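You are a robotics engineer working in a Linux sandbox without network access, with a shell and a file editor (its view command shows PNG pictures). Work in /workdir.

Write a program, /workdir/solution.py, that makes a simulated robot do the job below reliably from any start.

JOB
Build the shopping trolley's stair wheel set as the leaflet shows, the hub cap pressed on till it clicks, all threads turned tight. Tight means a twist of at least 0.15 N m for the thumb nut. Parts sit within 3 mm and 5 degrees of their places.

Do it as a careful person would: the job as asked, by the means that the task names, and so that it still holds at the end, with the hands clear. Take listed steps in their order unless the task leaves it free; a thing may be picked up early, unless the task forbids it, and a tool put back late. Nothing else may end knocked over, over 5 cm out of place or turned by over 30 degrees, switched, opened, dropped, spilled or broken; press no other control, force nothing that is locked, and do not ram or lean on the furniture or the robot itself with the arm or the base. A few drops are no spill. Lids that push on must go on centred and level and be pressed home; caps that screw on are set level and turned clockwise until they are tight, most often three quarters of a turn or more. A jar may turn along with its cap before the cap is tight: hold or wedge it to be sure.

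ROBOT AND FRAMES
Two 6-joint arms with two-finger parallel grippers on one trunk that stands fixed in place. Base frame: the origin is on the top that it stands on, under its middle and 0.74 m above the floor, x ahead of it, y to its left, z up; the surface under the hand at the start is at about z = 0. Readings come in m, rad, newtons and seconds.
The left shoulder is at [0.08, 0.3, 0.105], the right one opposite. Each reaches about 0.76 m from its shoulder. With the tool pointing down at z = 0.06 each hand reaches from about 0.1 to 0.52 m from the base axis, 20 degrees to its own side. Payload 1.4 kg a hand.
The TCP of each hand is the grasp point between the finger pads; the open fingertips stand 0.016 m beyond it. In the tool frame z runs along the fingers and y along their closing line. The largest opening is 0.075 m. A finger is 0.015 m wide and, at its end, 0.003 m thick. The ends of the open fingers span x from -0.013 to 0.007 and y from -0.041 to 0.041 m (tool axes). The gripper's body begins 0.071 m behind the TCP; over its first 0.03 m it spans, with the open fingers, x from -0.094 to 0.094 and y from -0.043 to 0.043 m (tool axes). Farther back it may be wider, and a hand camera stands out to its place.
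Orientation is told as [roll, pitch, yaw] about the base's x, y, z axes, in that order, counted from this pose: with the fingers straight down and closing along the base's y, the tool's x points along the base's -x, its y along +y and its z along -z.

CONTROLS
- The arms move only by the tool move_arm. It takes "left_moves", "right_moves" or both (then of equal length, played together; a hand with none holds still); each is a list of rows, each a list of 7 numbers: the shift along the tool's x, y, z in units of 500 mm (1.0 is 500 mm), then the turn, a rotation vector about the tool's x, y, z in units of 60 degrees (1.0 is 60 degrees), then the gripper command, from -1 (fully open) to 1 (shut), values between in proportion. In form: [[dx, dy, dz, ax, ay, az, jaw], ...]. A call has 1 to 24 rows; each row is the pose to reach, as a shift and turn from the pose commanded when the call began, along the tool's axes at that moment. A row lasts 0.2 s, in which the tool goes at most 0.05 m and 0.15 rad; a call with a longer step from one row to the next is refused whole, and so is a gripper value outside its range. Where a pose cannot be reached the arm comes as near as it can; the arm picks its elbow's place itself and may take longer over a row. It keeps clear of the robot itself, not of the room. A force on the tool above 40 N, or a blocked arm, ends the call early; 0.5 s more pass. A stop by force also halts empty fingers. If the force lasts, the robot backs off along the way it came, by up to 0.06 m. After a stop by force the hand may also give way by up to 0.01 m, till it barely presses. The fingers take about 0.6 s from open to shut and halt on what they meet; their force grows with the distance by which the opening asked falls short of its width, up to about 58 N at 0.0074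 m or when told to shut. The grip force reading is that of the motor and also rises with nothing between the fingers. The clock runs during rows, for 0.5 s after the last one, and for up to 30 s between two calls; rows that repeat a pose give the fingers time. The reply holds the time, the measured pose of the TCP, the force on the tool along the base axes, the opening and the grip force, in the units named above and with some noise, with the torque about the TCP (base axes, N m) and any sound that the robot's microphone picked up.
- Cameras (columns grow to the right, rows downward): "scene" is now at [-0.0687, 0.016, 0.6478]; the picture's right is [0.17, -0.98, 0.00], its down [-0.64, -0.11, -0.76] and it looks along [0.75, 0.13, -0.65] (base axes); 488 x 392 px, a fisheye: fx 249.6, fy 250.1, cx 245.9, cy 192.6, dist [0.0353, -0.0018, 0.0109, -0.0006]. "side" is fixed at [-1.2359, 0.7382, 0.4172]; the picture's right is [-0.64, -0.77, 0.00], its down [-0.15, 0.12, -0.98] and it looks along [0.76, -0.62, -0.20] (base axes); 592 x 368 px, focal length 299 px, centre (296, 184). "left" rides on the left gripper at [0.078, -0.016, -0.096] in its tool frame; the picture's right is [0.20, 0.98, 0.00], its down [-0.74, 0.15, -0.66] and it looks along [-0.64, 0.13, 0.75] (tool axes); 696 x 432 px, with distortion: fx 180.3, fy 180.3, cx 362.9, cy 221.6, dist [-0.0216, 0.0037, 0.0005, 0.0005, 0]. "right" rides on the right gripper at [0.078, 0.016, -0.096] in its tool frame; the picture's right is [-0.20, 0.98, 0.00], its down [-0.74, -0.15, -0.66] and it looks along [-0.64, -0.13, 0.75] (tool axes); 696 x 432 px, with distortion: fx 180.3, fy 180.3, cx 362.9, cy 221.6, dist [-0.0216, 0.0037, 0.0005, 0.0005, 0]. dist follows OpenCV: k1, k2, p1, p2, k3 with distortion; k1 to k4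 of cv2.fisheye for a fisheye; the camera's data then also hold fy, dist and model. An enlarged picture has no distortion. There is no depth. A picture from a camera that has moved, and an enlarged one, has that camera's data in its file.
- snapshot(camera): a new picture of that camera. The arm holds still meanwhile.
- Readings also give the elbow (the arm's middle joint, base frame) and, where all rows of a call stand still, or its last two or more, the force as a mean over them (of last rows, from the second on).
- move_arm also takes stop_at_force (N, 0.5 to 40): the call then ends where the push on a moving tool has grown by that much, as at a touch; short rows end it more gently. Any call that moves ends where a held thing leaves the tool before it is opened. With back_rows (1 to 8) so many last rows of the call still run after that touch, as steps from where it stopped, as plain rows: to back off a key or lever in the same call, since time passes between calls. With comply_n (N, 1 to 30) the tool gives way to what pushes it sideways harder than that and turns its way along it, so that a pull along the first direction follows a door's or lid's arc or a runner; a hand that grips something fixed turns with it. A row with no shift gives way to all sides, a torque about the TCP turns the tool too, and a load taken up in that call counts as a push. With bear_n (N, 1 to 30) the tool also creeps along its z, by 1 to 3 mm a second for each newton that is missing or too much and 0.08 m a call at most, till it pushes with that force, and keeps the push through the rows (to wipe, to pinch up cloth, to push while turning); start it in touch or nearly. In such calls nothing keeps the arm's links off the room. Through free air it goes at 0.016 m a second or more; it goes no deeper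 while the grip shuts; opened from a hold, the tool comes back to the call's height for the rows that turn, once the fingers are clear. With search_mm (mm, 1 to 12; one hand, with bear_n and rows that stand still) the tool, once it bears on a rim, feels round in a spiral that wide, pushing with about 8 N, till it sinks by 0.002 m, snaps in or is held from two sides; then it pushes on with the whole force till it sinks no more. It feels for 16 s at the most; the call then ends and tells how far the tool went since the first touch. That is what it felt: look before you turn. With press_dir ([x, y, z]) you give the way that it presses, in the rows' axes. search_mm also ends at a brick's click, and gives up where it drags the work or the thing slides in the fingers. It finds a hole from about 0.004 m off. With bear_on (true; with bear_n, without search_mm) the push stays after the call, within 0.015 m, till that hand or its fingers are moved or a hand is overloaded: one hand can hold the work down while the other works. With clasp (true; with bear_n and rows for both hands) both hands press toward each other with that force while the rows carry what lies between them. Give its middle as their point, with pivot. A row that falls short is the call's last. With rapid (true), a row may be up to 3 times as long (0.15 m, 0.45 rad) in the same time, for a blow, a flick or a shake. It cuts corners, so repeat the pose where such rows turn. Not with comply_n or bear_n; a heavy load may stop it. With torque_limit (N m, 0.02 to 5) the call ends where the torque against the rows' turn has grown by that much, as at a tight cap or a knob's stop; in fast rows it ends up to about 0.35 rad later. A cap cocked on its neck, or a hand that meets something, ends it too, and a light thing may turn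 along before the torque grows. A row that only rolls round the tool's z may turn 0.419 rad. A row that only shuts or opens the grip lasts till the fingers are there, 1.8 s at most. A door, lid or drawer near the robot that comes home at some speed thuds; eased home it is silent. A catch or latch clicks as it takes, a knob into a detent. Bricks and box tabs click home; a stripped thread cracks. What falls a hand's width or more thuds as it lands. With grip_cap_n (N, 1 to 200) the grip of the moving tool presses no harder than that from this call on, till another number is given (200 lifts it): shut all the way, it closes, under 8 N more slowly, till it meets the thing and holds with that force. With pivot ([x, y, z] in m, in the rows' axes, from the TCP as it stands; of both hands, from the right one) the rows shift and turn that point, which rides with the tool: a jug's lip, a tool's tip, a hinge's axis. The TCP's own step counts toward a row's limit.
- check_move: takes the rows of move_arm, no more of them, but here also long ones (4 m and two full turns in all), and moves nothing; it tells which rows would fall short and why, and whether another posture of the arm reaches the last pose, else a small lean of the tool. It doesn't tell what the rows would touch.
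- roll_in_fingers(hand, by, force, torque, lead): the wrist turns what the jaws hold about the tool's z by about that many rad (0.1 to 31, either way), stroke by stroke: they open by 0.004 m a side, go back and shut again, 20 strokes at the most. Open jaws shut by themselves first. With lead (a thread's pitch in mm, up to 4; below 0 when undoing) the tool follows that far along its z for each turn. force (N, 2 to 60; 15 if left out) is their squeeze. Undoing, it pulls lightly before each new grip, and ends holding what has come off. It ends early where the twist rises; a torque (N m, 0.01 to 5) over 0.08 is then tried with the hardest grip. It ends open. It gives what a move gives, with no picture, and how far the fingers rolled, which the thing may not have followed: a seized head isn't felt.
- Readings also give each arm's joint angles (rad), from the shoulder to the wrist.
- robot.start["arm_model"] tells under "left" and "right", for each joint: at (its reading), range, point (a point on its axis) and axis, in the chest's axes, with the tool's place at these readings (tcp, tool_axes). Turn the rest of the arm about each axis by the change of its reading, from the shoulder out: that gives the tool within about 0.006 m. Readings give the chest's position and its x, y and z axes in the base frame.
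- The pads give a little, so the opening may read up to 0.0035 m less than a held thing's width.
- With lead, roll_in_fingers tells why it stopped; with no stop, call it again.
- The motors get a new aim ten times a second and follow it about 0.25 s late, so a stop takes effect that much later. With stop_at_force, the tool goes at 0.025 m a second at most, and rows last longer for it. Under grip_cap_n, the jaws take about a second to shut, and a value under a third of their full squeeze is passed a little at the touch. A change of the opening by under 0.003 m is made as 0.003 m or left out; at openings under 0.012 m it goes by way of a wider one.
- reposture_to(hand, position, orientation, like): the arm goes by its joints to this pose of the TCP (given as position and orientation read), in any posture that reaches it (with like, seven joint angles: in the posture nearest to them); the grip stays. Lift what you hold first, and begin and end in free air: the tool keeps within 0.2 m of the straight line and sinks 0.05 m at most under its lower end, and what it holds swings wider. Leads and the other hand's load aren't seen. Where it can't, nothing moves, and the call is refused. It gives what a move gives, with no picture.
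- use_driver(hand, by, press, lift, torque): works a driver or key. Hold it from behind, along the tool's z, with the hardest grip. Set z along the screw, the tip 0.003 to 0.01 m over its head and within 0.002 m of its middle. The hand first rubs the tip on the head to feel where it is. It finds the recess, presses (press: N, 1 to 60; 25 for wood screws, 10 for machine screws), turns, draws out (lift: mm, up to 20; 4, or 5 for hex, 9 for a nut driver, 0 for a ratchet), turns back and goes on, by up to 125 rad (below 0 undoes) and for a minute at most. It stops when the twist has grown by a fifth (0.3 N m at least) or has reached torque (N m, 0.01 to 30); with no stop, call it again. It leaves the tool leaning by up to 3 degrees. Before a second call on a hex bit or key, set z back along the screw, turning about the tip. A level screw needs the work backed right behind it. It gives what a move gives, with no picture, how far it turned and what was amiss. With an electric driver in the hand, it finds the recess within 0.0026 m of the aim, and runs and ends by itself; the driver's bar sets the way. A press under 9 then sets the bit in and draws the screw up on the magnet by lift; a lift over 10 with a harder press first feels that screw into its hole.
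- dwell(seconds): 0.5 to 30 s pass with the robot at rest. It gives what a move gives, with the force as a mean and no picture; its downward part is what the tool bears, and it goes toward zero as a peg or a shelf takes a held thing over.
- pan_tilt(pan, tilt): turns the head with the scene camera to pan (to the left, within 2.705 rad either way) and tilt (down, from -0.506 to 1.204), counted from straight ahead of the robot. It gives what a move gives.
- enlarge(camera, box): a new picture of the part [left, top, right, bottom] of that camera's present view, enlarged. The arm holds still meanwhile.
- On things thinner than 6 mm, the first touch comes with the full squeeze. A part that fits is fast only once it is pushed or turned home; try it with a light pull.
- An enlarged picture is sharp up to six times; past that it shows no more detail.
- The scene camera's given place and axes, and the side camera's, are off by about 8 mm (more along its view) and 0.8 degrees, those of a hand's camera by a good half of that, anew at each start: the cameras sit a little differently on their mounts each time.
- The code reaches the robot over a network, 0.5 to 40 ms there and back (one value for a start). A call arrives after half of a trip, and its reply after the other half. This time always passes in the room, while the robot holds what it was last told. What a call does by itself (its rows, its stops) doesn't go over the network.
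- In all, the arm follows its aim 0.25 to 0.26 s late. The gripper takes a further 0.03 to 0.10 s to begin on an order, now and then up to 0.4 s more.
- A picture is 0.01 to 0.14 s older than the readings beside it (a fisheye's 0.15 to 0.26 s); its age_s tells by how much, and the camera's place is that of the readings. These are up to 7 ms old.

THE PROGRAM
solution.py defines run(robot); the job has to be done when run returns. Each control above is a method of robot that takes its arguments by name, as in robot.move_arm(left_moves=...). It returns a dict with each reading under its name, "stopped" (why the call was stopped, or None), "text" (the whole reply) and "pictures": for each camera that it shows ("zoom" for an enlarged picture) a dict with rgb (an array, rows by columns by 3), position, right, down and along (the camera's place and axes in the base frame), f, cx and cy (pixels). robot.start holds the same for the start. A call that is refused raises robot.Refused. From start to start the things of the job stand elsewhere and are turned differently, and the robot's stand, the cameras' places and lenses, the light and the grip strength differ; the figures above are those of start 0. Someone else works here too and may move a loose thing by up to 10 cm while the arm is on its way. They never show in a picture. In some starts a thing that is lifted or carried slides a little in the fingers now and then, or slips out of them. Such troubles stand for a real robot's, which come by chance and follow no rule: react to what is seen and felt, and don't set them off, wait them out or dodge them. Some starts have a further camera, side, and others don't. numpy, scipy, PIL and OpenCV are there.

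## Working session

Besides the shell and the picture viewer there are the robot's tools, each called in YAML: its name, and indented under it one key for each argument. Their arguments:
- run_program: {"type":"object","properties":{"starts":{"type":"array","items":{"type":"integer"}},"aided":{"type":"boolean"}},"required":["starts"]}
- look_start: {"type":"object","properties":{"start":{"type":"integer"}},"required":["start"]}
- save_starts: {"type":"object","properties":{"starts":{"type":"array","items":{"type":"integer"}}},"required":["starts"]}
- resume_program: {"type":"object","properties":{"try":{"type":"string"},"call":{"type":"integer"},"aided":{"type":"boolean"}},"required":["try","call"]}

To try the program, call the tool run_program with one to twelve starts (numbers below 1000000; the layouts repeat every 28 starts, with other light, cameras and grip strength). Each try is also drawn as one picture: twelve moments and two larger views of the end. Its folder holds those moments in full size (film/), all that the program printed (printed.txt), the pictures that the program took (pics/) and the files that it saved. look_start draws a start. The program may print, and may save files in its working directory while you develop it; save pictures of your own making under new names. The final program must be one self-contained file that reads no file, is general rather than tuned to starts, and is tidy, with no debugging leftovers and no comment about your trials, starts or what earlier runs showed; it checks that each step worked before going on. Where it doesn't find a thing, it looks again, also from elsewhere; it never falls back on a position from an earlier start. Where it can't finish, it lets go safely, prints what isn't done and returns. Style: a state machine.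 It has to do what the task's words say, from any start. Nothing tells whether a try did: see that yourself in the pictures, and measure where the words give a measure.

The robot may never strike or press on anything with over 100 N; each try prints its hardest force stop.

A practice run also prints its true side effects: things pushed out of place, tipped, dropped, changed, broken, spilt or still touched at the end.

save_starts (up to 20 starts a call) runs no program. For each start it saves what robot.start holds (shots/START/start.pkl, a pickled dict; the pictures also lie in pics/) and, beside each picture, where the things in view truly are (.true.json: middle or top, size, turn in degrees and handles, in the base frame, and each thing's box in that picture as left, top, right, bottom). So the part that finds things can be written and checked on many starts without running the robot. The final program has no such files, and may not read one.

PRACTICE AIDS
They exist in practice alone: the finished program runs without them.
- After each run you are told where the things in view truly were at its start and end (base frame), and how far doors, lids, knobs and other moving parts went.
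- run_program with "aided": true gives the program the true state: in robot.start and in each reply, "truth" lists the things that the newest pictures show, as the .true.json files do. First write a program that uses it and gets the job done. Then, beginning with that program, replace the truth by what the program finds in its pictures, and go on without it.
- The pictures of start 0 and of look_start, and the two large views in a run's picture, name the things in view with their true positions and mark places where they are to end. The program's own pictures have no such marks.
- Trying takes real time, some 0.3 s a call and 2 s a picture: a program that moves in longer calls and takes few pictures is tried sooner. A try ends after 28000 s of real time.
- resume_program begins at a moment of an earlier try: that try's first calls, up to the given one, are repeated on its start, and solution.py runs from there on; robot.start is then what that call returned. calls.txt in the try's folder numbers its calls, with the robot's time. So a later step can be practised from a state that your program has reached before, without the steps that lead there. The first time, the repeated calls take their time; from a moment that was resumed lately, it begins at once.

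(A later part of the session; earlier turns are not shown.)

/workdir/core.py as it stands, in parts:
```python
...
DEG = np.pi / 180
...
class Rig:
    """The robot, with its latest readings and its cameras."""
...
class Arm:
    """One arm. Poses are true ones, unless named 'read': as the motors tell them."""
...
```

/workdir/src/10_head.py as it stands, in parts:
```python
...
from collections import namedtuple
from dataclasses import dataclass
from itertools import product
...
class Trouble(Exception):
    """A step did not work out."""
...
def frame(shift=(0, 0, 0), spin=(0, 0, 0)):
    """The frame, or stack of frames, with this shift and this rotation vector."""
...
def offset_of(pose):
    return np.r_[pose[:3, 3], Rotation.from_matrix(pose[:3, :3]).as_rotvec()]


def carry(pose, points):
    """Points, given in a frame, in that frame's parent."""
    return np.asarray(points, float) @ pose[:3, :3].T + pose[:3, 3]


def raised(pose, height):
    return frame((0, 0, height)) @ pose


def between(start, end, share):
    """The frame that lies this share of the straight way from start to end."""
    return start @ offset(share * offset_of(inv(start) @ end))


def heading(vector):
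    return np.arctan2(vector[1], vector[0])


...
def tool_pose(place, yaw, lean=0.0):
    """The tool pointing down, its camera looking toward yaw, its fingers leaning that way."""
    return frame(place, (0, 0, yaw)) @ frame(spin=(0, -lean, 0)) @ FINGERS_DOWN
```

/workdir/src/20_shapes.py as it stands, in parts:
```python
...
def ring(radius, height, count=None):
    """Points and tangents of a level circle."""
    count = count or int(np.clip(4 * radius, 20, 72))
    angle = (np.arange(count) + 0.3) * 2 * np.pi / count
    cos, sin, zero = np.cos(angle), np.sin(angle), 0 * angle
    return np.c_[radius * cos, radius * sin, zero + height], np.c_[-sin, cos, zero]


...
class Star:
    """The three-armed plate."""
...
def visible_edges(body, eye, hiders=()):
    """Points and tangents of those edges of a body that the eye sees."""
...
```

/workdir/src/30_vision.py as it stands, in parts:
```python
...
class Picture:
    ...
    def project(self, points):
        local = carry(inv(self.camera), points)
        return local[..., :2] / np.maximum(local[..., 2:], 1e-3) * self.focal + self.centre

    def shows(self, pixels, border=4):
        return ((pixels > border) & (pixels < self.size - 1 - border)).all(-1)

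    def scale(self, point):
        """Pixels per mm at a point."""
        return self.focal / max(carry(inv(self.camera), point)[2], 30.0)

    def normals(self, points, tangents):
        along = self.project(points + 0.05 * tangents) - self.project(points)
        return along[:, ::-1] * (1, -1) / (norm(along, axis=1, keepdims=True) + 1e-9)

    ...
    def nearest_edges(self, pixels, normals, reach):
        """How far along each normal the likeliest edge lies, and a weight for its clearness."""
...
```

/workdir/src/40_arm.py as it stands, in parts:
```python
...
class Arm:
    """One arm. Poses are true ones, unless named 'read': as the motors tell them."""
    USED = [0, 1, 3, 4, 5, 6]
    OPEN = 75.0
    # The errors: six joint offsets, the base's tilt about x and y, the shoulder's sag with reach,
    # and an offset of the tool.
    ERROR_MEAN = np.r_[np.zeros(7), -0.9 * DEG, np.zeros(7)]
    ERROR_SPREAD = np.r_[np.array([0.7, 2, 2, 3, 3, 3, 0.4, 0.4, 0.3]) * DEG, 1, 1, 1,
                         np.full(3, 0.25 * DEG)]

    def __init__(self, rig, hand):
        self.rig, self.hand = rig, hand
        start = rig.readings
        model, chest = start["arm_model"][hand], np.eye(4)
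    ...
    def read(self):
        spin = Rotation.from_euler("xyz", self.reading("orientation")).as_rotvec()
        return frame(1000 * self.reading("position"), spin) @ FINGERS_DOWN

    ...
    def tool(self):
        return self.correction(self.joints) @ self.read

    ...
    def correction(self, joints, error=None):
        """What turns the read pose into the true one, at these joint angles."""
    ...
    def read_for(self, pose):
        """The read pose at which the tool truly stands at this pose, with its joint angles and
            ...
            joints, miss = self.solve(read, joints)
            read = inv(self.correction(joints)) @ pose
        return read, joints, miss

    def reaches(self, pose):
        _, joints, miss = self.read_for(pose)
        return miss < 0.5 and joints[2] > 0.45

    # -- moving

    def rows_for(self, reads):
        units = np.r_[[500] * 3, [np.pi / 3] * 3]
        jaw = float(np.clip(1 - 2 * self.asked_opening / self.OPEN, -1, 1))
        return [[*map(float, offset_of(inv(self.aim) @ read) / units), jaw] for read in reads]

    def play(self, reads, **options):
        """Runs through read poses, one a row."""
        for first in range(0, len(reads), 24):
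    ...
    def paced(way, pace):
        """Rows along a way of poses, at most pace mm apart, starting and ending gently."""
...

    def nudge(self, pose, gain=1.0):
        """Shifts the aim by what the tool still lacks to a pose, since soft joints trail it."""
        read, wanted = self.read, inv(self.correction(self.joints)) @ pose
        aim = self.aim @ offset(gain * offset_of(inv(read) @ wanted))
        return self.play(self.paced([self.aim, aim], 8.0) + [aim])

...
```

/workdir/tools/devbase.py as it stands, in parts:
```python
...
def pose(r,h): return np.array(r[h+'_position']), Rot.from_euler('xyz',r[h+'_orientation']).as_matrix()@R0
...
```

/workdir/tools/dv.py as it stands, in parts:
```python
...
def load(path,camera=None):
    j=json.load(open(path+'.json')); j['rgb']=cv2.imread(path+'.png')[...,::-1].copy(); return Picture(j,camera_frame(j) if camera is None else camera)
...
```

```bash
cd /workdir && cat tools/build.py tools/dv.py tools/devbase.py tools/mont.py; cat /tmp/t9.py; cat solution.py | tail -40; ls shots/0 shots/0/pics; cat shots/0/pics/*scene.true.json | head -c 3000
```

```text
"""build.py final | dev [extra.py ...] [--resume RUN CALL]"""
import sys,glob,base64,pickle,zlib,os
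os.chdir('/workdir')
src=''.join(open(f).read() for f in sorted(glob.glob('src/*.py')))
open('core.py','w').write(src)
a=sys.argv[1:]
if a and a[0]=='final': open('solution.py','w').write(src.rstrip()+'\n')
elif a:
    out=src+open('tools/devtail.py').read(); state='None'
    if '--resume' in a:
        i=a.index('--resume'); ck=pickle.load(open(a[i+1]+'/ckpt.pkl','rb')); state=repr(base64.b64encode(ck[int(a[i+2])]).decode()); a=a[:i]
    out+=f'\nRESUME={state}\n'
    for f in a[1:]: out+='\n'+open(f).read()
    open('solution.py','w').write(out)
    compile(out,'solution.py','exec')
import sys,json,pickle,glob; sys.path.insert(0,'/workdir'); sys.path.insert(0,'/workdir/tools')
from core import *
from mont import mont
np.set_printoptions(precision=2,suppress=True,linewidth=200)
def load(path,camera=None):
    j=json.load(open(path+'.json')); j['rgb']=cv2.imread(path+'.png')[...,::-1].copy(); return Picture(j,camera_frame(j) if camera is None else camera)
def overlay(p,body,pose,hiders=(),im=None,z=1):
    if im is None: im=cv2.resize(np.clip(p.rgb[...,::-1],0,255).astype(np.uint8),None,fx=z,fy=z,interpolation=cv2.INTER_CUBIC)
    P,Tn=visible_edges(placed(body,pose),p.eye,hiders); ok=p.shows(p.project(P)); P,Tn=P[ok],Tn[ok]
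    if len(P):
        uv=p.project(P); sc=p.scale(P.mean(0)); g,w=p.nearest_edges(uv,p.normals(P,Tn),max(2,0.4*sc))
        for a,gg,ww in zip(uv,g,w): cv2.circle(im,tuple(np.round(((a+.5)*z-.5)*16).astype(int)),14,(0,255,0) if ww>0.3 and abs(gg)<max(1,0.2*sc) else (255,0,255),-1,cv2.LINE_AA,4)
    return im
import numpy as np, cv2, pickle
from scipy.spatial.transform import Rotation as Rot
R0=np.diag([-1.,1,-1])
LOG=[]
np.set_printoptions(precision=4,suppress=True,linewidth=200)
def rv(v): return Rot.from_rotvec(v).as_matrix()
def lg(R): return Rot.from_matrix(R).as_rotvec()
def pose(r,h): return np.array(r[h+'_position']), Rot.from_euler('xyz',r[h+'_orientation']).as_matrix()@R0
def ori(yaw,pitch=0,roll=0): return rv([0,0,yaw])@rv([0,pitch,0])@rv([roll,0,0])@R0
class Dev:
    def __init__(s,robot):
        s.robot=robot; s.r=robot.start; s.cmd={h:pose(s.r,h) for h in('left','right')}; s.jaw={'left':-1,'right':-1}
        LOG.append(('start',{},{a:b for a,b in s.r.items() if a!='pictures'},{}))
    def call(s,name,**k):
        r=getattr(s.robot,name)(**k)
        LOG.append((name,k,{a:b for a,b in r.items() if a!='pictures'},{c:{a:b for a,b in p.items() if a!='rgb'} for c,p in r.get('pictures',{}).items()}))
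        if 'left_position' in r: s.r=r
        return r
    def rep(s,h,p,R):
        r=s.call('reposture_to',hand=h,position=list(map(float,p)),orientation=list(map(float,Rot.from_matrix(R@R0).as_euler('xyz'))))
        s.cmd[h]=(np.array(p,float),R); return r
    def go(s,h,p,R=None,step=0.03,hold=1,**k):
        p0,Q=s.cmd[h]; R=Q if R is None else R; p=np.array(p,float)
        d=Q.T@(p-p0); w=lg(Q.T@R)
        n=int(max(1,np.ceil(np.linalg.norm(d)/step),np.ceil(np.linalg.norm(w)/0.12)))
        rows=[list(np.r_[d*min(1,(i+1)/n)/0.5,w*min(1,(i+1)/n)/(np.pi/3),s.jaw[h]]) for i in range(min(24,n+hold))]
        r=s.call('move_arm',**{h+'_moves':rows},**k); s.cmd[h]=(p,R)
        x,X=pose(r,h); print('go',r['t'],p*1000,'err',((x-p)*1000).round(1),np.degrees(lg(X@R.T)).round(2),r[h+'_wrist_force'],r[h+'_gripper_width'],r['stopped'])
        return r
    def grip(s,h,w,**k):
        s.jaw[h]=1-2*w/0.075
        r=s.call('move_arm',**{h+'_moves':[[0]*6+[s.jaw[h]]]},**k)
        print('grip',r['t'],r[h+'_gripper_width'],r[h+'_grip_force'],r[h+'_wrist_force'],np.array(r[h+'_position'])*1000)
        return r
    def snap(s,c):
        p=s.call('snapshot',camera=c)['pictures'][c]; s.last=p; return p
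    def zoom(s,c,X,z,p=None):
        p=p or s.last
        u,v=proj(p,X); H,W=p['rgb'].shape[:2]
        if c=='scene': H=W
        w,h=W/z/2,H/z/2
        u=np.clip(u,w,p['rgb'].shape[1]-w); v=np.clip(v,h,p['rgb'].shape[0]-h)
        return s.call('enlarge',camera=c,box=[float(u-w),float(v-h),float(u+w),float(v+h)])['pictures']['zoom']
    def save(s): pickle.dump(LOG,open('log.pkl','wb'))
def proj(p,X):
    d=np.array(X)-p['position']; c=np.array([d@p['right'],d@p['down'],d@p['along']]).reshape(1,1,3)
    K=np.array([[p['f'],0,p['cx']],[0,p.get('fy',p['f']),p['cy']],[0,0,1]])
    if p.get('model')=='fisheye': return cv2.fisheye.projectPoints(c,np.zeros(3),np.zeros(3),K,np.array(p['dist']))[0].ravel()
    return cv2.projectPoints(c,np.zeros(3),np.zeros(3),K,np.array(p.get('dist',np.zeros(5))))[0].ravel()
import sys, cv2, numpy as np
def mont(imgs, cols, out, scale=1.0, labels=None):
    imgs=[cv2.imread(i) if isinstance(i,str) else i for i in imgs]
    imgs=[cv2.resize(i,None,fx=scale,fy=scale,interpolation=cv2.INTER_CUBIC if scale>1 else cv2.INTER_AREA) if scale!=1 else i.copy() for i in imgs]
    h=max(i.shape[0] for i in imgs); w=max(i.shape[1] for i in imgs)
    rows=(len(imgs)+cols-1)//cols
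    M=np.zeros((rows*h,cols*w,3),np.uint8)
    for k,i in enumerate(imgs):
        if i.ndim==2: i=cv2.cvtColor(i,cv2.COLOR_GRAY2BGR)
        if labels: cv2.putText(i,str(labels[k]),(3,14),0,0.5,(0,0,0),3);cv2.putText(i,str(labels[k]),(3,14),0,0.5,(0,255,255),1)
        r,c=divmod(k,cols); M[r*h:r*h+i.shape[0],c*w:c*w+i.shape[1]]=i
    cv2.imwrite(out,M)
if __name__=='__main__':
    mont(sys.argv[4:],int(sys.argv[2]),sys.argv[1],float(sys.argv[3]),labels=[a.split('/')[-1][:-4] for a in sys.argv[4:]])
import sys; sys.path.insert(0,'tools')
from dv import *
import time
AX=[(Star(),HOME),(SPIGOT,HOME)]+[(PIN,a) for a in AXLES]; RED=[(Star(4.3),HOME),(BOSS,HOME)]
res=pickle.load(open('/tmp/fits2.pkl','rb')); ims=[]
for st in (0,17):
  for k,(f,isA,M,q,rd,W) in enumerate(res[st][2][:12]):
    p=load(f); t=time.time(); r=fit([p],AX if isA else RED,W,[20,20,8,3*DEG,3*DEG,5*DEG],[28,28,0,0,0,7*DEG])
    print(st,k,isA,round(r.match,2),r.count,offset_of(inv(p.camera@M)@r.pose)*[1,1,1,57,57,57],np.sqrt(np.diag(r.doubt))*[1,1,1,57,57,57],round(time.time()-t,2))
    if k in(1,5,10): ims.append(overlay(p,AX if isA else RED,r.pose))
mont(ims,3,'view/a.png')
        return r
    def grip(s,h,w,**k):
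        s.jaw[h]=1-2*w/0.075
        r=s.call('move_arm',**{h+'_moves':[[0]*6+[s.jaw[h]]]},**k)
        print('grip',r['t'],r[h+'_gripper_width'],r[h+'_grip_force'],r[h+'_wrist_force'],np.array(r[h+'_position'])*1000)
        return r
    def snap(s,c):
        p=s.call('snapshot',camera=c)['pictures'][c]; s.last=p; return p
    def zoom(s,c,X,z,p=None):
        p=p or s.last
        u,v=proj(p,X); H,W=p['rgb'].shape[:2]
        if c=='scene': H=W
        w,h=W/z/2,H/z/2
        u=np.clip(u,w,p['rgb'].shape[1]-w); v=np.clip(v,h,p['rgb'].shape[0]-h)
        return s.call('enlarge',camera=c,box=[float(u-w),float(v-h),float(u+w),float(v+h)])['pictures']['zoom']
    def save(s): pickle.dump(LOG,open('log.pkl','wb'))
def proj(p,X):
    d=np.array(X)-p['position']; c=np.array([d@p['right'],d@p['down'],d@p['along']]).reshape(1,1,3)
    K=np.array([[p['f'],0,p['cx']],[0,p.get('fy',p['f']),p['cy']],[0,0,1]])
    if p.get('model')=='fisheye': return cv2.fisheye.projectPoints(c,np.zeros(3),np.zeros(3),K,np.array(p['dist']))[0].ravel()
    return cv2.projectPoints(c,np.zeros(3),np.zeros(3),K,np.array(p.get('dist',np.zeros(5))))[0].ravel()
def run(robot):
    global print
    import builtins; f=open('dev.txt','w'); print=lambda *a,**k: builtins.print(*a,file=f,flush=True)
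    D=Dev(robot); h='left'
    D.rep(h,[0.30,0.30,0.125],ori(0))
    def chk(ps):
        p0,Q=D.cmd[h]
        rows=[list(np.r_[Q.T@(np.array(p)-p0)/0.5,lg(Q.T@R)/(np.pi/3),-1]) for p,R in ps]
        r=robot.check_move(left_moves=rows); return r
    r=chk([([0.6,0.3,0.12],ori(0))]); print(r)
    r=chk([([0.3,0.3,0.1],ori(0))]); print(r)
    for az in (0,-1.2):
      for z in (0.12,0.04):
        for yaw in (0,0.6,1.0,1.4,1.8,-1.0,-1.4):
            rs=np.arange(0.24,0.05,-0.01)
            r=chk([([0.06+x*np.cos(az),0.3+x*np.sin(az),z],ori(yaw+az)) for x in rs]); print(az,z,yaw,r['text'][:330].replace('\n',' | '))
    for x in (0.06,0.08,0.10,0.12):
        r=chk([([0.2,0.1,0.1],ori(-1.0))]+[([x,y,0.06],ori(-1.4)) for y in np.arange(0.1,-0.11,-0.02)]); print('pole',x,r['text'][:330].replace('\n',' | '))
    print(robot.snapshot(camera='left').keys(), robot.enlarge(camera='left',box=[0,0,696,432])['text'])
shots/0:
pics
start.pkl

shots/0/pics:
000_left.json
000_left.png
000_left.true.json
000_right.json
000_right.png
000_right.true.json
000_scene.json
000_scene.png
000_scene.true.json
000_side.json
000_side.png
000_side.true.json
{"time_s": 0.0, "things": [{"name": "axle plate", "centre": [0.265, 0.342, 0.032], "size": [0.132, 0.117, 0.064], "yaw": -99.0, "tilt": 0, "foot_top_z": [0.0, 0.064], "box": [145, 247, 175, 294]}, {"name": "spacer tube", "centre": [0.121, 0.052, 0.033], "size": [0.024, 0.024, 0.042], "yaw": 166.0, "tilt": 0, "foot_top_z": [0.012, 0.054], "box": [242, 325, 253, 338]}, {"name": "brass bush", "centre": [0.157, 0.197, 0.033], "size": [0.014, 0.013, 0.042], "yaw": 166.0, "tilt": 0, "foot_top_z": [0.012, 0.054], "box": [191, 303, 199, 314]}, {"name": "trolley wheel", "centre": [0.134, 0.43, 0.02], "size": [0.076, 0.076, 0.04], "yaw": 164.0, "tilt":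 0, "foot_top_z": [0.0, 0.04], "box": [105, 284, 124, 312]}, {"name": "brass bush", "centre": [0.145, 0.151, 0.033], "size": [0.014, 0.013, 0.042], "yaw": 166.0, "tilt": 0, "foot_top_z": [0.012, 0.054], "box": [208, 311, 215, 321]}, {"name": "trolley wheel", "centre": [0.229, 0.543, 0.02], "size": [0.076, 0.076, 0.04], "yaw": 179.0, "tilt": 0, "foot_top_z": [0.0, 0.04], "box": [91, 252, 116, 277]}, {"name": "brass bush", "centre": [0.134, 0.104, 0.033], "size": [0.014, 0.013, 0.042], "yaw": 166.0, "tilt": 0, "foot_top_z": [0.012, 0.054], "box": [224, 317, 231, 328]}, {"name": "trolley wheel", "centre": [0.454, 0.572, 0.02], "size": [0.076, 0.076, 0.04], "yaw": -164.0, "tilt": 0, "foot_top_z": [0.0, 0.04]}, {"name": "outer plate", "centre": [0.349, 0.152, 0.01], "size": [0.131, 0.118, 0.019], "yaw": -88.0, "tilt": 0, "foot_top_z": [0.0, 0.019], "box": [203, 244, 247, 278]}, {"name": "thumb nut", "centre": [0.409, 0.379, 0.009], "size": [0.026, 0.026, 0.017], "yaw": -166.0, "tilt": 0, "foot_top_z": [0.0, 0.017], "box": [164, 230, 171, 237]}, {"name": "thumb nut", "centre": [0.368, 0.426, 0.009], "size": [0.026, 0.026, 0.017], "yaw": -178.0, "tilt": 0, "foot_top_z": [0.0, 0.017], "box": [147, 236, 155, 245]}, {"name": "thumb nut", "centre": [0.328, 0.475, 0.009], "size": [0.026, 0.026, 0.017], "yaw": 157.0, "tilt": 0, "foot_top_z": [0.0, 0.017]}, {"name": "hub cap", "centre": [0.335, 0.037, 0.008], "size": [0.034, 0.034, 0.016], "yaw": -156.0, "tilt": 0, "foot_top_z": [0.0, 0.017], "box": [258, 262, 269, 274]}, {"name": "centre post", "centre": [0.42, -0.305, 0.04], "size": [0.025, 0.025, 0.08], "yaw": 180.0, "tilt": 0, "foot_top_z": [0.0, 0.08], "box": [362, 241, 375, 260]}, {"name": "flan mould", "centre": [0.35, -0.26, 0.025], "size": [0.051, 0.051, 0.05], "yaw": 180.0,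 "tilt": 0, "foot_top_z": [0.0, 0.05], "box": [350, 257, 370, 279]}, {"name": "carrying knob", "centre": [0.43, -0.22, 0.011], "size": [0.036, 0.036, 0.022], "yaw": -180.0, "tilt": 0, "foot_top_z": [0.0, 0.022], "box": [338, 244, 350, 256]}]}
```

View /workdir/start0/pics/000_scene.png

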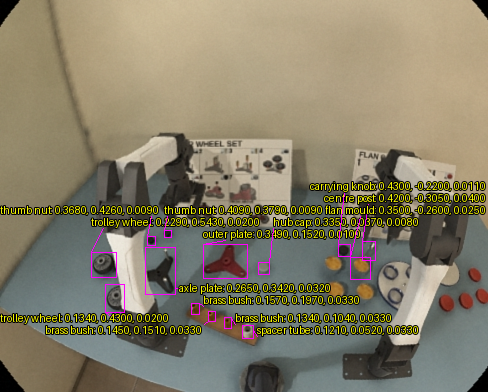

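```bash
cd /workdir && ls runs/006_start0/pics | grep png | head -60; ls runs/005_start0/pics runs/004_start0/pics runs/003_start0/pics | grep png | head -80; python3 tools/mont.py view/a.png 4 0.55 $(ls runs/006_start0/pics/*zoom*.png | head -20)
```

```text
000_left.png
000_right.png
000_scene.png
000_side.png
006_left.png
007_zoom.png
008_zoom.png
012_left.png
013_zoom.png
014_zoom.png
019_left.png
020_zoom.png
021_zoom.png
027_left.png
028_zoom.png
029_zoom.png
034_left.png
035_zoom.png
036_zoom.png
041_left.png
042_zoom.png
043_zoom.png
047_left.png
048_zoom.png
049_zoom.png
054_left.png
055_zoom.png
056_zoom.png
059_left.png
060_zoom.png
062_left.png
063_zoom.png
065_left.png
066_zoom.png
069_left.png
070_zoom.png
000_left.png
000_right.png
000_scene.png
000_side.png
000_left.png
000_right.png
000_scene.png
000_side.png
003_scene.png
004_zoom.png
005_zoom.png
006_zoom.png
007_zoom.png
008_zoom.png
009_zoom.png
010_zoom.png
011_zoom.png
012_zoom.png
013_zoom.png
014_zoom.png
000_left.png
000_right.png
000_scene.png
000_side.png
003_left.png
004_zoom.png
005_zoom.png
```

View /workdir/view/a.png

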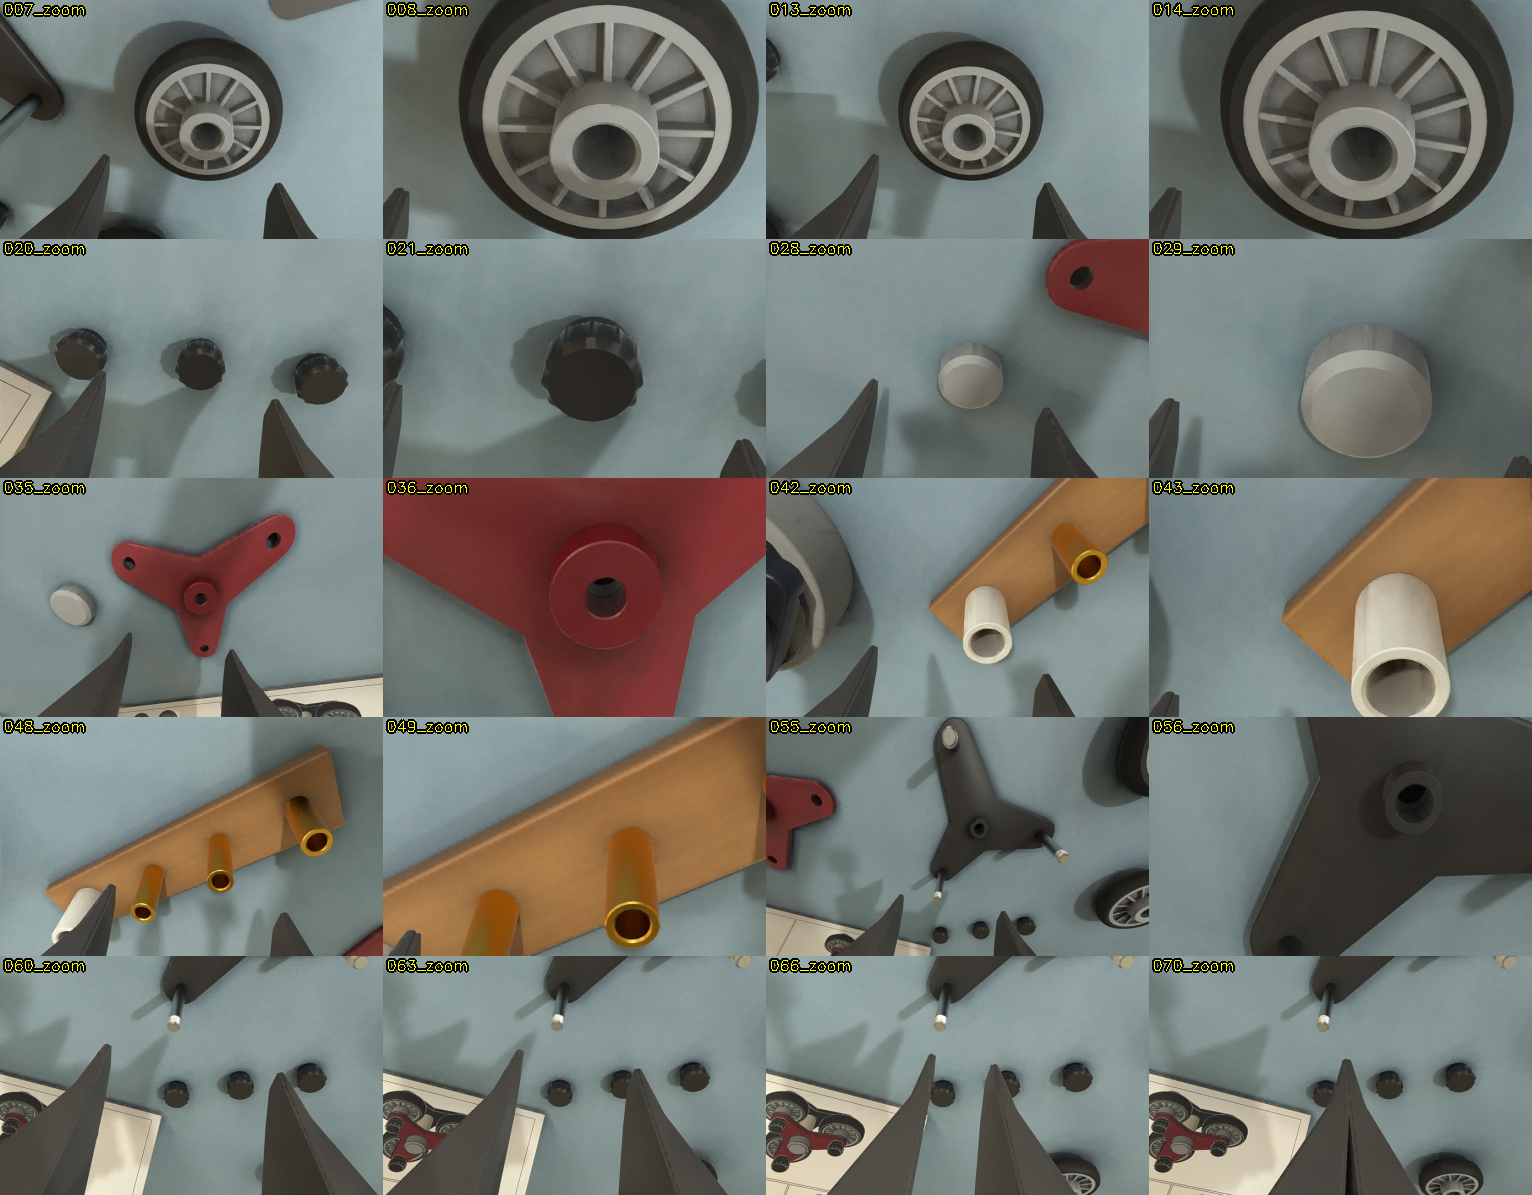

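```bash
cd /workdir && cat > /tmp/t10.py <<'E'
import json,glob,pickle,numpy as np
for s in range(28):
    T={}
    for f in glob.glob(f'shots/{s}/pics/*.true.json'):
        for t in json.load(open(f))['things']: T[(t['name'],tuple(t['centre']))]=t
    L=[t for t in T.values() if 'leaf' in t['name'].lower() or 'instr' in t['name'].lower()]
    far=sorted([(t['centre'][0],t['centre'][1],t['name']) for t in T.values() if t['name'] in('thumb nut','hub cap','trolley wheel','outer plate')])[-2:]
    print(s,[(t['name'],t['centre'],t['size'],t['yaw'],t['tilt']) for t in L],far)
print(set(k[0] for k in T))
E
python3 /tmp/t10.py; ls runs/006_start0/film; cat runs/006_start0/printed.txt | tail -5; ls runs/006_start0
```

```text
0 [] [(0.409, 0.379, 'thumb nut'), (0.454, 0.572, 'trolley wheel')]
1 [] [(0.359, 0.464, 'thumb nut'), (0.475, 0.034, 'hub cap')]
2 [] [(0.371, -0.086, 'outer plate'), (0.376, 0.27, 'thumb nut')]
3 [] [(0.421, 0.401, 'thumb nut'), (0.446, 0.087, 'hub cap')]
4 [] [(0.414, 0.335, 'thumb nut'), (0.462, 0.565, 'trolley wheel')]
5 [] [(0.399, 0.343, 'thumb nut'), (0.41, 0.278, 'thumb nut')]
6 [] [(0.409, 0.316, 'thumb nut'), (0.436, 0.018, 'hub cap')]
7 [] [(0.427, 0.551, 'trolley wheel'), (0.479, 0.052, 'hub cap')]
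8 [] [(0.406, 0.576, 'trolley wheel'), (0.43, 0.434, 'thumb nut')]
9 [] [(0.422, 0.013, 'hub cap'), (0.43, 0.294, 'thumb nut')]
10 [] [(0.363, 0.597, 'trolley wheel'), (0.367, 0.379, 'thumb nut')]
11 [] [(0.401, 0.569, 'trolley wheel'), (0.429, 0.265, 'thumb nut')]
12 [] [(0.377, 0.433, 'thumb nut'), (0.42, 0.44, 'thumb nut')]
13 [] [(0.413, 0.018, 'hub cap'), (0.427, 0.487, 'thumb nut')]
14 [] [(0.416, 0.381, 'thumb nut'), (0.434, 0.319, 'thumb nut')]
15 [] [(0.404, 0.376, 'thumb nut'), (0.411, 0.426, 'thumb nut')]
16 [] [(0.368, 0.491, 'thumb nut'), (0.418, 0.354, 'thumb nut')]
17 [] [(0.376, -0.383, 'outer plate'), (0.43, -0.106, 'thumb nut')]
18 [] [(0.388, 0.099, 'outer plate'), (0.441, 0.373, 'thumb nut')]
19 [] [(0.406, 0.439, 'thumb nut'), (0.467, 0.011, 'hub cap')]
20 [] [(0.397, 0.498, 'thumb nut'), (0.48, 0.528, 'trolley wheel')]
21 [] [(0.433, -0.119, 'hub cap'), (0.444, 0.258, 'thumb nut')]
22 [] [(0.425, 0.409, 'thumb nut'), (0.435, 0.013, 'hub cap')]
23 [] [(0.424, 0.555, 'trolley wheel'), (0.477, 0.37, 'thumb nut')]
24 [] [(0.397, -0.031, 'hub cap'), (0.399, 0.357, 'thumb nut')]
25 [] [(0.446, 0.479, 'trolley wheel'), (0.452, 0.304, 'thumb nut')]
26 [] [(0.352, 0.345, 'thumb nut'), (0.401, 0.37, 'thumb nut')]
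27 [] [(0.412, 0.383, 'thumb nut'), (0.44, 0.318, 'thumb nut')]
{'trolley wheel', 'centre post', 'spacer tube', 'hub cap', 'outer plate', 'flan mould', 'carrying knob', 'thumb nut', 'brass bush', 'axle plate'}
00_0s.png
01_6s.png
02_6s.png
03_11s.png
04_18s.png
05_24s.png
06_24s.png
07_30s.png
08_37s.png
09_43s.png
10_43s.png
11_43s.png
go 39.3 [290. 345. 130.] err [ 1.7  0.4 -1. ] [ 0.09  0.43 -0.29] [-2.2, -0.1, -3.3] 0.075 None
grip 40.0 0.075 0.0 [-0.5, -0.3, -0.6] [291.8 345.8 128.9]
grip 41.0 0.0499 0.1 [0.4, 0.6, 0.0] [292.1 346.  129.6]
grip 41.9 0.0251 0.1 [-0.7, 0.3, -1.4] [291.8 345.9 129.7]
grip 42.9 0.0 44.6 [0.4, -0.2, -0.5] [291.6 345.8 129.8]
calls.txt
film
film.png
log.pkl
pics
printed.txt
solution.py
```

View /workdir/runs/006_start0/film.png

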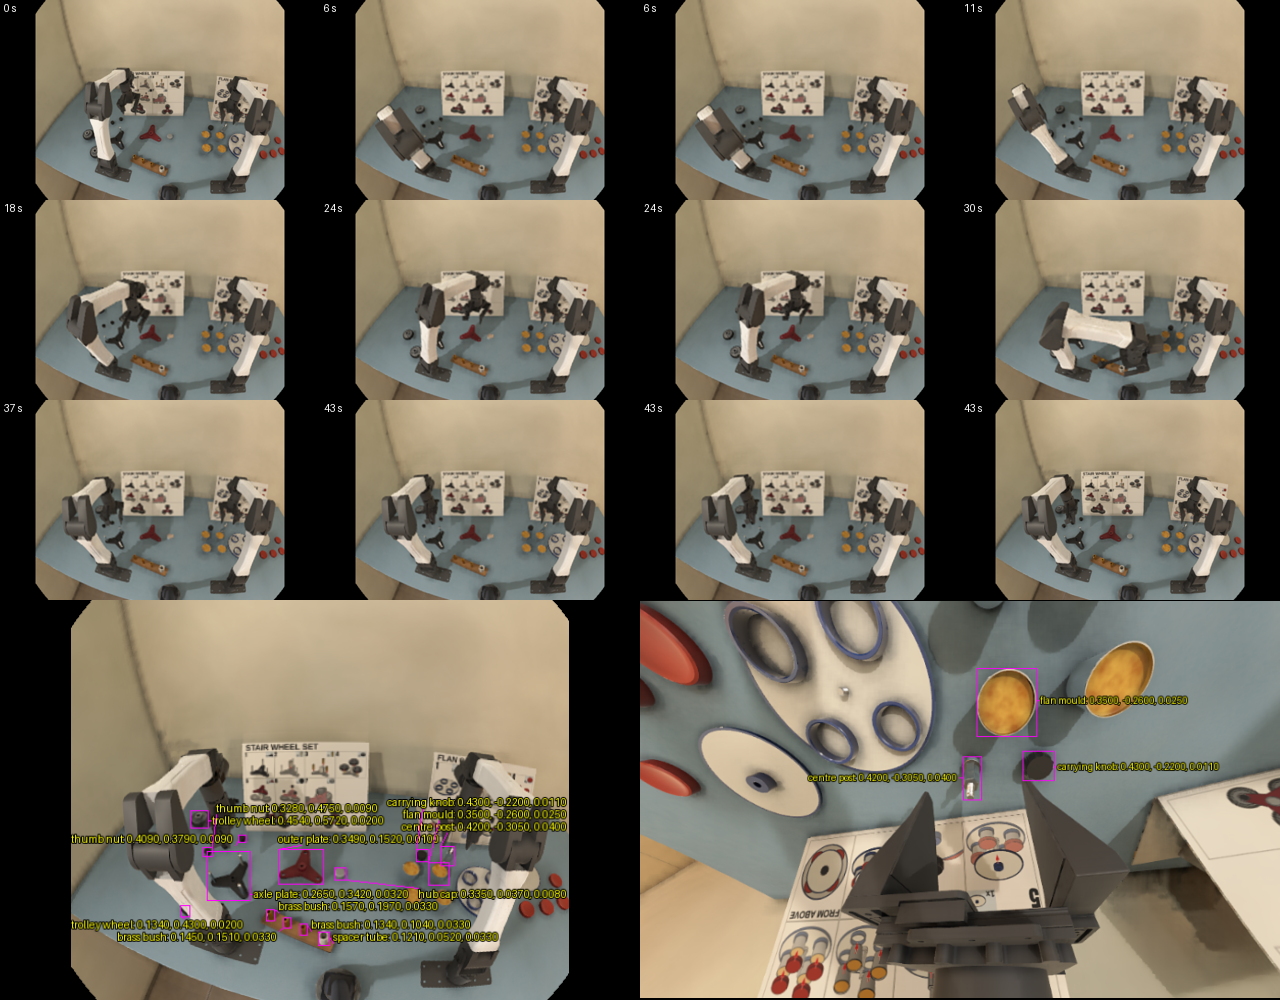

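```bash
cd /workdir && head -12 runs/009_start0/calls.txt | cut -c1-200; cat > /tmp/t11.py <<'E'
import sys; sys.path.insert(0,'tools')
from dv import *
import time
class R: pass
R.start=pickle.load(open('shots/0/start.pkl','rb'))
print(R.start.keys()); print(R.start['arm_model']['left']['range'])
a=Arm(Rig(R),'left'); a.error=a.error*0
t=time.time();n=0
for z in (20,50,80,110,125,140,160):
    row=[]
    for lean in (0,10,20,30,40,50):
        ok=[r for r in range(100,700,10) if a.reaches(tool_pose((60+r,300,z),0,lean*DEG))]; n+=60
        row.append(f'{lean}:{min(ok)}-{max(ok)}' if ok else '-')
    print(z,row)
print((time.time()-t)/n)
for r in (150,250,350,420):
    print(r,[ (y,np.round(a.read_for(tool_pose((60+r,300,60),y*DEG))[1],2)) for y in (0,90)])
E
python3 /tmp/t11.py
```

```text
1 1.0 s reposture_to
2 1.1 s check_move
3 1.1 s check_move
4 1.1 s check_move
5 1.1 s check_move
6 1.1 s check_move
7 1.1 s check_move
8 1.1 s check_move
9 1.2 s check_move
10 1.2 s check_move
11 1.2 s check_move
12 1.2 s check_move
dict_keys(['stopped', 'text', 't', 'left_position', 'left_orientation', 'left_wrist_force', 'left_ft_torque', 'left_gripper_width', 'left_grip_force', 'left_joint angles', 'left_elbow', 'right_position', 'right_orientation', 'right_wrist_force', 'right_ft_torque', 'right_gripper_width', 'right_grip_force', 'right_joint angles', 'right_elbow', 'chest position', 'chest axes', 'head pan, tilt', 'pictures', 'arm_model'])
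[[-2.58309, 3.01942], [-1.53589, 2.05949], [0.0, 0.0], [0.03491, 3.05433], [-1.53589, 1.53589], [0.03491, 3.10669], [-2.05949, 2.05949]]
20 ['0:100-460', '10:100-500', '20:100-550', '30:100-590', '40:110-630', '50:150-670']
50 ['0:100-440', '10:100-490', '20:100-530', '30:100-580', '40:100-620', '50:140-670']
80 ['0:100-420', '10:100-480', '20:100-520', '30:100-570', '40:100-610', '50:120-660']
110 ['0:100-390', '10:100-460', '20:100-510', '30:100-550', '40:100-600', '50:100-650']
125 ['0:100-370', '10:100-450', '20:100-500', '30:100-550', '40:100-590', '50:100-640']
140 ['0:100-350', '10:100-430', '20:100-490', '30:100-540', '40:100-590', '50:100-630']
160 ['0:150-300', '10:100-410', '20:100-480', '30:100-520', '40:100-570', '50:100-620']
0.006324343927322872
150 [(0, array([-0.  , -0.27,  2.32,  1.09,  1.57, -0.  ])), (90, array([-0.29, -0.44,  2.42,  1.16,  1.57,  1.29]))]
250 [(0, array([-0.  ,  0.12,  1.96,  1.06,  1.57, -0.  ])), (90, array([-0.17, -0.03,  2.12,  1.06,  1.57,  1.4 ]))]
350 [(0, array([-0.  ,  0.49,  1.47,  1.18,  1.57, -0.  ])), (90, array([-0.13,  0.33,  1.69,  1.11,  1.57,  1.45]))]
420 [(0, array([-0.  ,  0.82,  0.94,  1.39,  1.57, -0.  ])), (90, array([-0.1 ,  0.61,  1.29,  1.25,  1.57,  1.47]))]
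```

```bash
cd /workdir && cat > src/25_things.py <<'E'
# ---------------------------------------------------------------------------------------------
# The parts of the kit
# ---------------------------------------------------------------------------------------------

@dataclass(eq=False)
class Kind:
    """A sort of part. Its own frame lies in the middle of its foot."""
    name: str
    body: list
    seats: list         # where such parts belong, in the axle plate's frame
    entry: float = 0.0  # the height at which the foot meets what it is put on
    width: float = 0.0  # where the fingers take it
    tips: float = 0.0   # the height of the fingertips above its foot then
    stand: float = 0.0  # the height of its foot as the kit is laid out
    round: bool = True

    @property
    def height(self):
        return max(place[2, 3] + shape.height for shape, place in self.body)

    @property
    def radius(self):
        return self.body[0][0].radius


def on_pins(height):
    return [raised(axle, height) for axle in AXLES]


AXLE_PLATE = Kind("axle plate", [(Star(), HOME), (SPIGOT, HOME)] + [(PIN, axle) for axle in AXLES],
                  [HOME], round=False)
SPACER_TUBE = Kind("spacer tube", [(SPACER, HOME)], [raised(HOME, 6.5)], 18.5, 24, 24, stand=12)
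BRASS_BUSH = Kind("brass bush", [(BUSH, HOME)], on_pins(6.5), 64, 13.5, 26, stand=12)
TROLLEY_WHEEL = Kind("wheel", [(WHEEL, HOME)], on_pins(6.5), 64, 26, 31.5)
OUTER_PLATE = Kind("outer plate", [(Star(4.3), HOME), (BOSS, HOME)], [raised(HOME, 48.5)], 64, 26,
                   8.5, round=False)
THUMB_NUT = Kind("thumb nut", [(NUT, HOME)], on_pins(55), 64, 26, 4)
HUB_CAP = Kind("hub cap", [(CAP, HOME)], [raised(HOME, 55)], 67, 34, 3.5)
LEAFLET = [AXLE_PLATE, SPACER_TUBE, BRASS_BUSH, TROLLEY_WHEEL, OUTER_PLATE, THUMB_NUT, HUB_CAP]


@dataclass(eq=False)
class Thing:
    """A part at its last known pose. The axle plate carries the parts that were put on it."""
    kind: Kind
    pose: np.ndarray
    carried: list = field(default_factory=list)

    @property
    def body(self):
        return self.kind.body + [piece for part in self.carried for piece in part.placed]

    @property
    def placed(self):
        return placed(self.body, self.pose)


def extent(body):
    """Points that enclose a body."""
    return np.concatenate([carry(place, ring(shape.radius, height, 12)[0])
                           if isinstance(shape, Lathe) else carry(place, shape.outline[0])
                           for shape, place in body for height in (0, shape.height)])


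E
sed -i 's/^from dataclasses import dataclass$/from dataclasses import dataclass, field/' src/10_head.py
python3 - <<'E'
import re
p='/workdir/src/40_arm.py'; s=open(p).read()
s=s.replace('''    def nudge(self, pose, gain=1.0):''','''    def aloft(self, pose):
        """The pose at cruising height above this one, leaning outward if the reach needs it."""
        high = raised(pose, max(0.0, self.CRUISE - pose[2, 3]))
        outward = (pose[:2, 3] - self.base) / norm(pose[:2, 3] - self.base)
        for lean in np.arange(0, 50, 4) * DEG:
            leaning = high.copy()
            leaning[:3, :3] = (frame(spin=lean * np.cross((*outward, 0), (0, 0, 1))) @ high)[:3, :3]
            if self.reaches(leaning):
                return leaning
        raise Trouble("the place is out of reach")

    def travel(self, goal):
        """Rises to cruising height, swings round the arm's base and sinks to the goal."""
        here = self.correction(self.joints) @ self.aim
        ends = [self.aloft(here), self.aloft(goal)]
        bearings = [self.bearing(end) for end in ends]
        near, far = (frame(spin=(0, 0, -bearing)) @ frame((*-self.base, 0)) @ end
                     for bearing, end in zip(bearings, ends))
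        way, sweep = [ends[0]], bearings[1] - bearings[0]
        for share in np.linspace(0, 1, 3 + int(abs(sweep) / 0.25))[1:-1]:
            via = between(near, far, share)
            via[0, 3] = max(via[0, 3], 190.0) if abs(sweep) > 0.2 else via[0, 3]
            way.append(frame((*self.base, 0), (0, 0, bearings[0] + share * sweep)) @ via)
        reads = [self.read_for(pose)[0] for pose in way + [ends[1], goal]]
        self.play(self.paced([self.aim] + reads, 30.0) + reads[-1:])
        if norm(self.tool[:3, 3] - goal[:3, 3]) > 12:
            raise Trouble(f"the {self.hand} hand did not get to its place")

    def nudge(self, pose, gain=1.0):''')
s=s.replace('''    OPEN = 75.0
''','''    OPEN = 75.0
    CRUISE = 128.0
''')
s=s.replace('''    # -- moving
''','''    def accepts(self, poses):
        """Asks the robot whether the arm gets to these poses without meeting the robot itself."""
        rows = self.rows_for([self.read_for(pose)[0] for pose in poses])
        return "every row" in self.rig.call("check_move", **{f"{self.hand}_moves": rows})["text"]

    def bearing(self, pose):
        return heading(pose[:2, 3] - self.base)

    # -- moving
''')
open(p,'w').write(s)
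E
cat > tools/devtail.py <<'E'

# ======================= DEV TAIL =======================
import pickle, io, base64, zlib, time, builtins, traceback, sys
np.set_printoptions(precision=2, suppress=True, linewidth=220)
_LOG = open("dev.txt", "w")
class _D: n = 0; t = 0.0; truth = {}; ck = {}; pics = 0; job = None; save = True; last = None
def log(*a): builtins.print(f"[{_D.n} {_D.t:.0f}s]", *a, file=_LOG, flush=True)
def print(*a): log("PRINT", *a); builtins.print(*a)
def six(p): return offset_of(p) * [1, 1, 1, 1 / DEG, 1 / DEG, 1 / DEG]
class _Proxy:
    def __init__(s, robot): s.r = robot; s.start = robot.start; s.Refused = robot.Refused
    def __getattr__(s, name):
        def call(**k):
            _D.n += 1
            try: r = getattr(s.r, name)(**k)
            except s.Refused as e: log("REFUSED", name, e); raise
            _D.t = r.get("t", _D.t); _D.last = r
            if r.get("pictures") and "truth" in r: _D.truth = r["truth"]
            if name == "check_move":
                if "every row" not in r["text"]: log("  check:", r["text"][:200].replace("\n", " | "))
            elif "left_position" in r:
                h = k.get("hand") or ("right" if "right_moves" in k else "left")
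                o = {a: b for a, b in k.items() if not a.endswith("_moves")}
                rows = k.get(h + "_moves")
                extra = [l for l in r["text"].split("\n") if l and not l.startswith(("t:", "left_", "right_", "chest", "head", "truth"))]
                log("   ", name, len(rows) if rows else "", o or "", np.array(r[h + "_position"]) * 1000, "F", r[h + "_wrist_force"], "M", r[h + "_ft_torque"], "w", round(r[h + "_gripper_width"] * 1000, 1), r[h + "_grip_force"], r["stopped"] or "", " | ".join(extra)[:400])
            return r
        return call
def _overlay(p, body, pose, hiders):
    im = np.ascontiguousarray(np.clip(p.rgb[..., ::-1], 0, 255).astype(np.uint8))
    P, Tn = visible_edges(placed(body, pose), p.eye, hiders); ok = p.shows(p.project(P)); P, Tn = P[ok], Tn[ok]
    if len(P):
        uv = p.project(P); sc = p.scale(P.mean(0)); g, w = p.nearest_edges(uv, p.normals(P, Tn), max(2, 0.4 * sc))
        for a, gg, ww in zip(uv, g, w): cv2.circle(im, tuple(np.round(a * 16).astype(int)), 18, (0, 255, 0) if ww > 0.3 and abs(gg) < max(1, 0.2 * sc) else (255, 0, 255), -1, cv2.LINE_AA, 4)
    return im
_fit = fit
_FITS = []
def fit(pictures, body, guess, spread, reach=None, pivot=None, hiders=()):
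    r = _fit(pictures, body, guess, spread, reach, pivot, hiders)
    pv = guess if pivot is None else pivot
    who = sys._getframe(1).f_code.co_name + "<" + sys._getframe(2).f_code.co_name
    if _D.save and hasattr(pictures[0], "read"):
        _D.pics += 1
        log("  fit", _D.pics, who, "match %.2f n %d" % (r.match, r.count), "step", six(inv(pv) @ r.pose @ inv(guess) @ pv), "sd", np.sqrt(np.diag(r.doubt)) * [1, 1, 1, 57, 57, 57])
        cv2.imwrite(f"fit{_D.pics:03d}_c{_D.n}.jpg", _overlay(pictures[0], body, r.pose, hiders), [cv2.IMWRITE_JPEG_QUALITY, 80])
        _FITS.append(dict(k=_D.pics, call=_D.n, who=who, camera=pictures[0].camera, body=body, guess=guess, spread=spread, reach=reach, pivot=pivot, hiders=hiders, pose=r.pose, tool=getattr(pictures[0], "tool", None)))
    return r
class _Pk(pickle.Pickler):
    def persistent_id(s, o):
        if isinstance(o, _Proxy): return "@robot"
        return s.names.get(id(o))
def _dumps(o):
    b = io.BytesIO(); p = _Pk(b); G = globals()
    p.names = {id(v): k for k, v in G.items() if not k.startswith("_") and (isinstance(v, (Kind, Lathe)) or isinstance(v, type) and v.__module__ == Kind.__module__)}
    p.dump(o); return zlib.compress(b.getvalue())
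def _loads(b, robot):
    u = pickle.Unpickler(io.BytesIO(zlib.decompress(b)))
    class U(pickle.Unpickler):
        def persistent_load(s, k): return robot if k == "@robot" else globals()[k]
    return U(io.BytesIO(zlib.decompress(b))).load()
_step = Job.step
def _dev_step(self, state):
    keep = self.rig.readings
    self.rig.readings = {k: v for k, v in keep.items() if k not in ("pictures", "truth")}
    _D.ck[_D.n] = _dumps((self, state.__name__, _D.n))
    self.rig.readings = keep
    log("STATE", state.__name__, self.part.kind.name if getattr(self, "part", None) else "")
    return _step(self, state)
Job.step = _dev_step
_NAMES = {"axle plate": AXLE_PLATE, "spacer tube": SPACER_TUBE, "brass bush": BRASS_BUSH, "trolley wheel": TROLLEY_WHEEL, "outer plate": OUTER_PLATE, "thumb nut": THUMB_NUT, "hub cap": HUB_CAP}
def truth_things(truth):
    out = []
    for t in truth:
        k = _NAMES.get(t["name"])
        if k:
            c = 1000 * np.array(t["centre"]); yaw = (t["yaw"] + 90) * DEG
            if not k.round: c[:2] -= 15 * np.array([np.cos(yaw), np.sin(yaw)])
            out.append(Thing(k, frame((c[0], c[1], 1000 * t["foot_top_z"][0]), (0, 0, yaw))))
    return out
def show_truth(*names):
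    for t in _D.truth:
        if t["name"] in names: log("  TRUTH", t["name"], t["centre"], "yaw", t["yaw"], "tilt", t["tilt"], t["foot_top_z"])
def run(robot):
    P = _Proxy(robot); _D.truth = robot.start.get("truth", [])
    try:
        if RESUME:
            job, name, _D.n = _loads(base64.b64decode(RESUME), P); job.rig.readings = robot.start if "left_position" in robot.start else job.rig.readings
            _D.job = job; job.run(getattr(job, globals().get("RESUME_STATE", name)))
        else:
            _D.job = job = Job(P); job.run(job.survey)
    except Exception:
        log(traceback.format_exc()); builtins.print(traceback.format_exc()[-900:])
    finally:
        pickle.dump(_D.ck, open("ckpt.pkl", "wb")); open("fits.bin", "wb").write(_dumps(_FITS))
        log("cpu", time.process_time())
E
```

```text
(no output)
```

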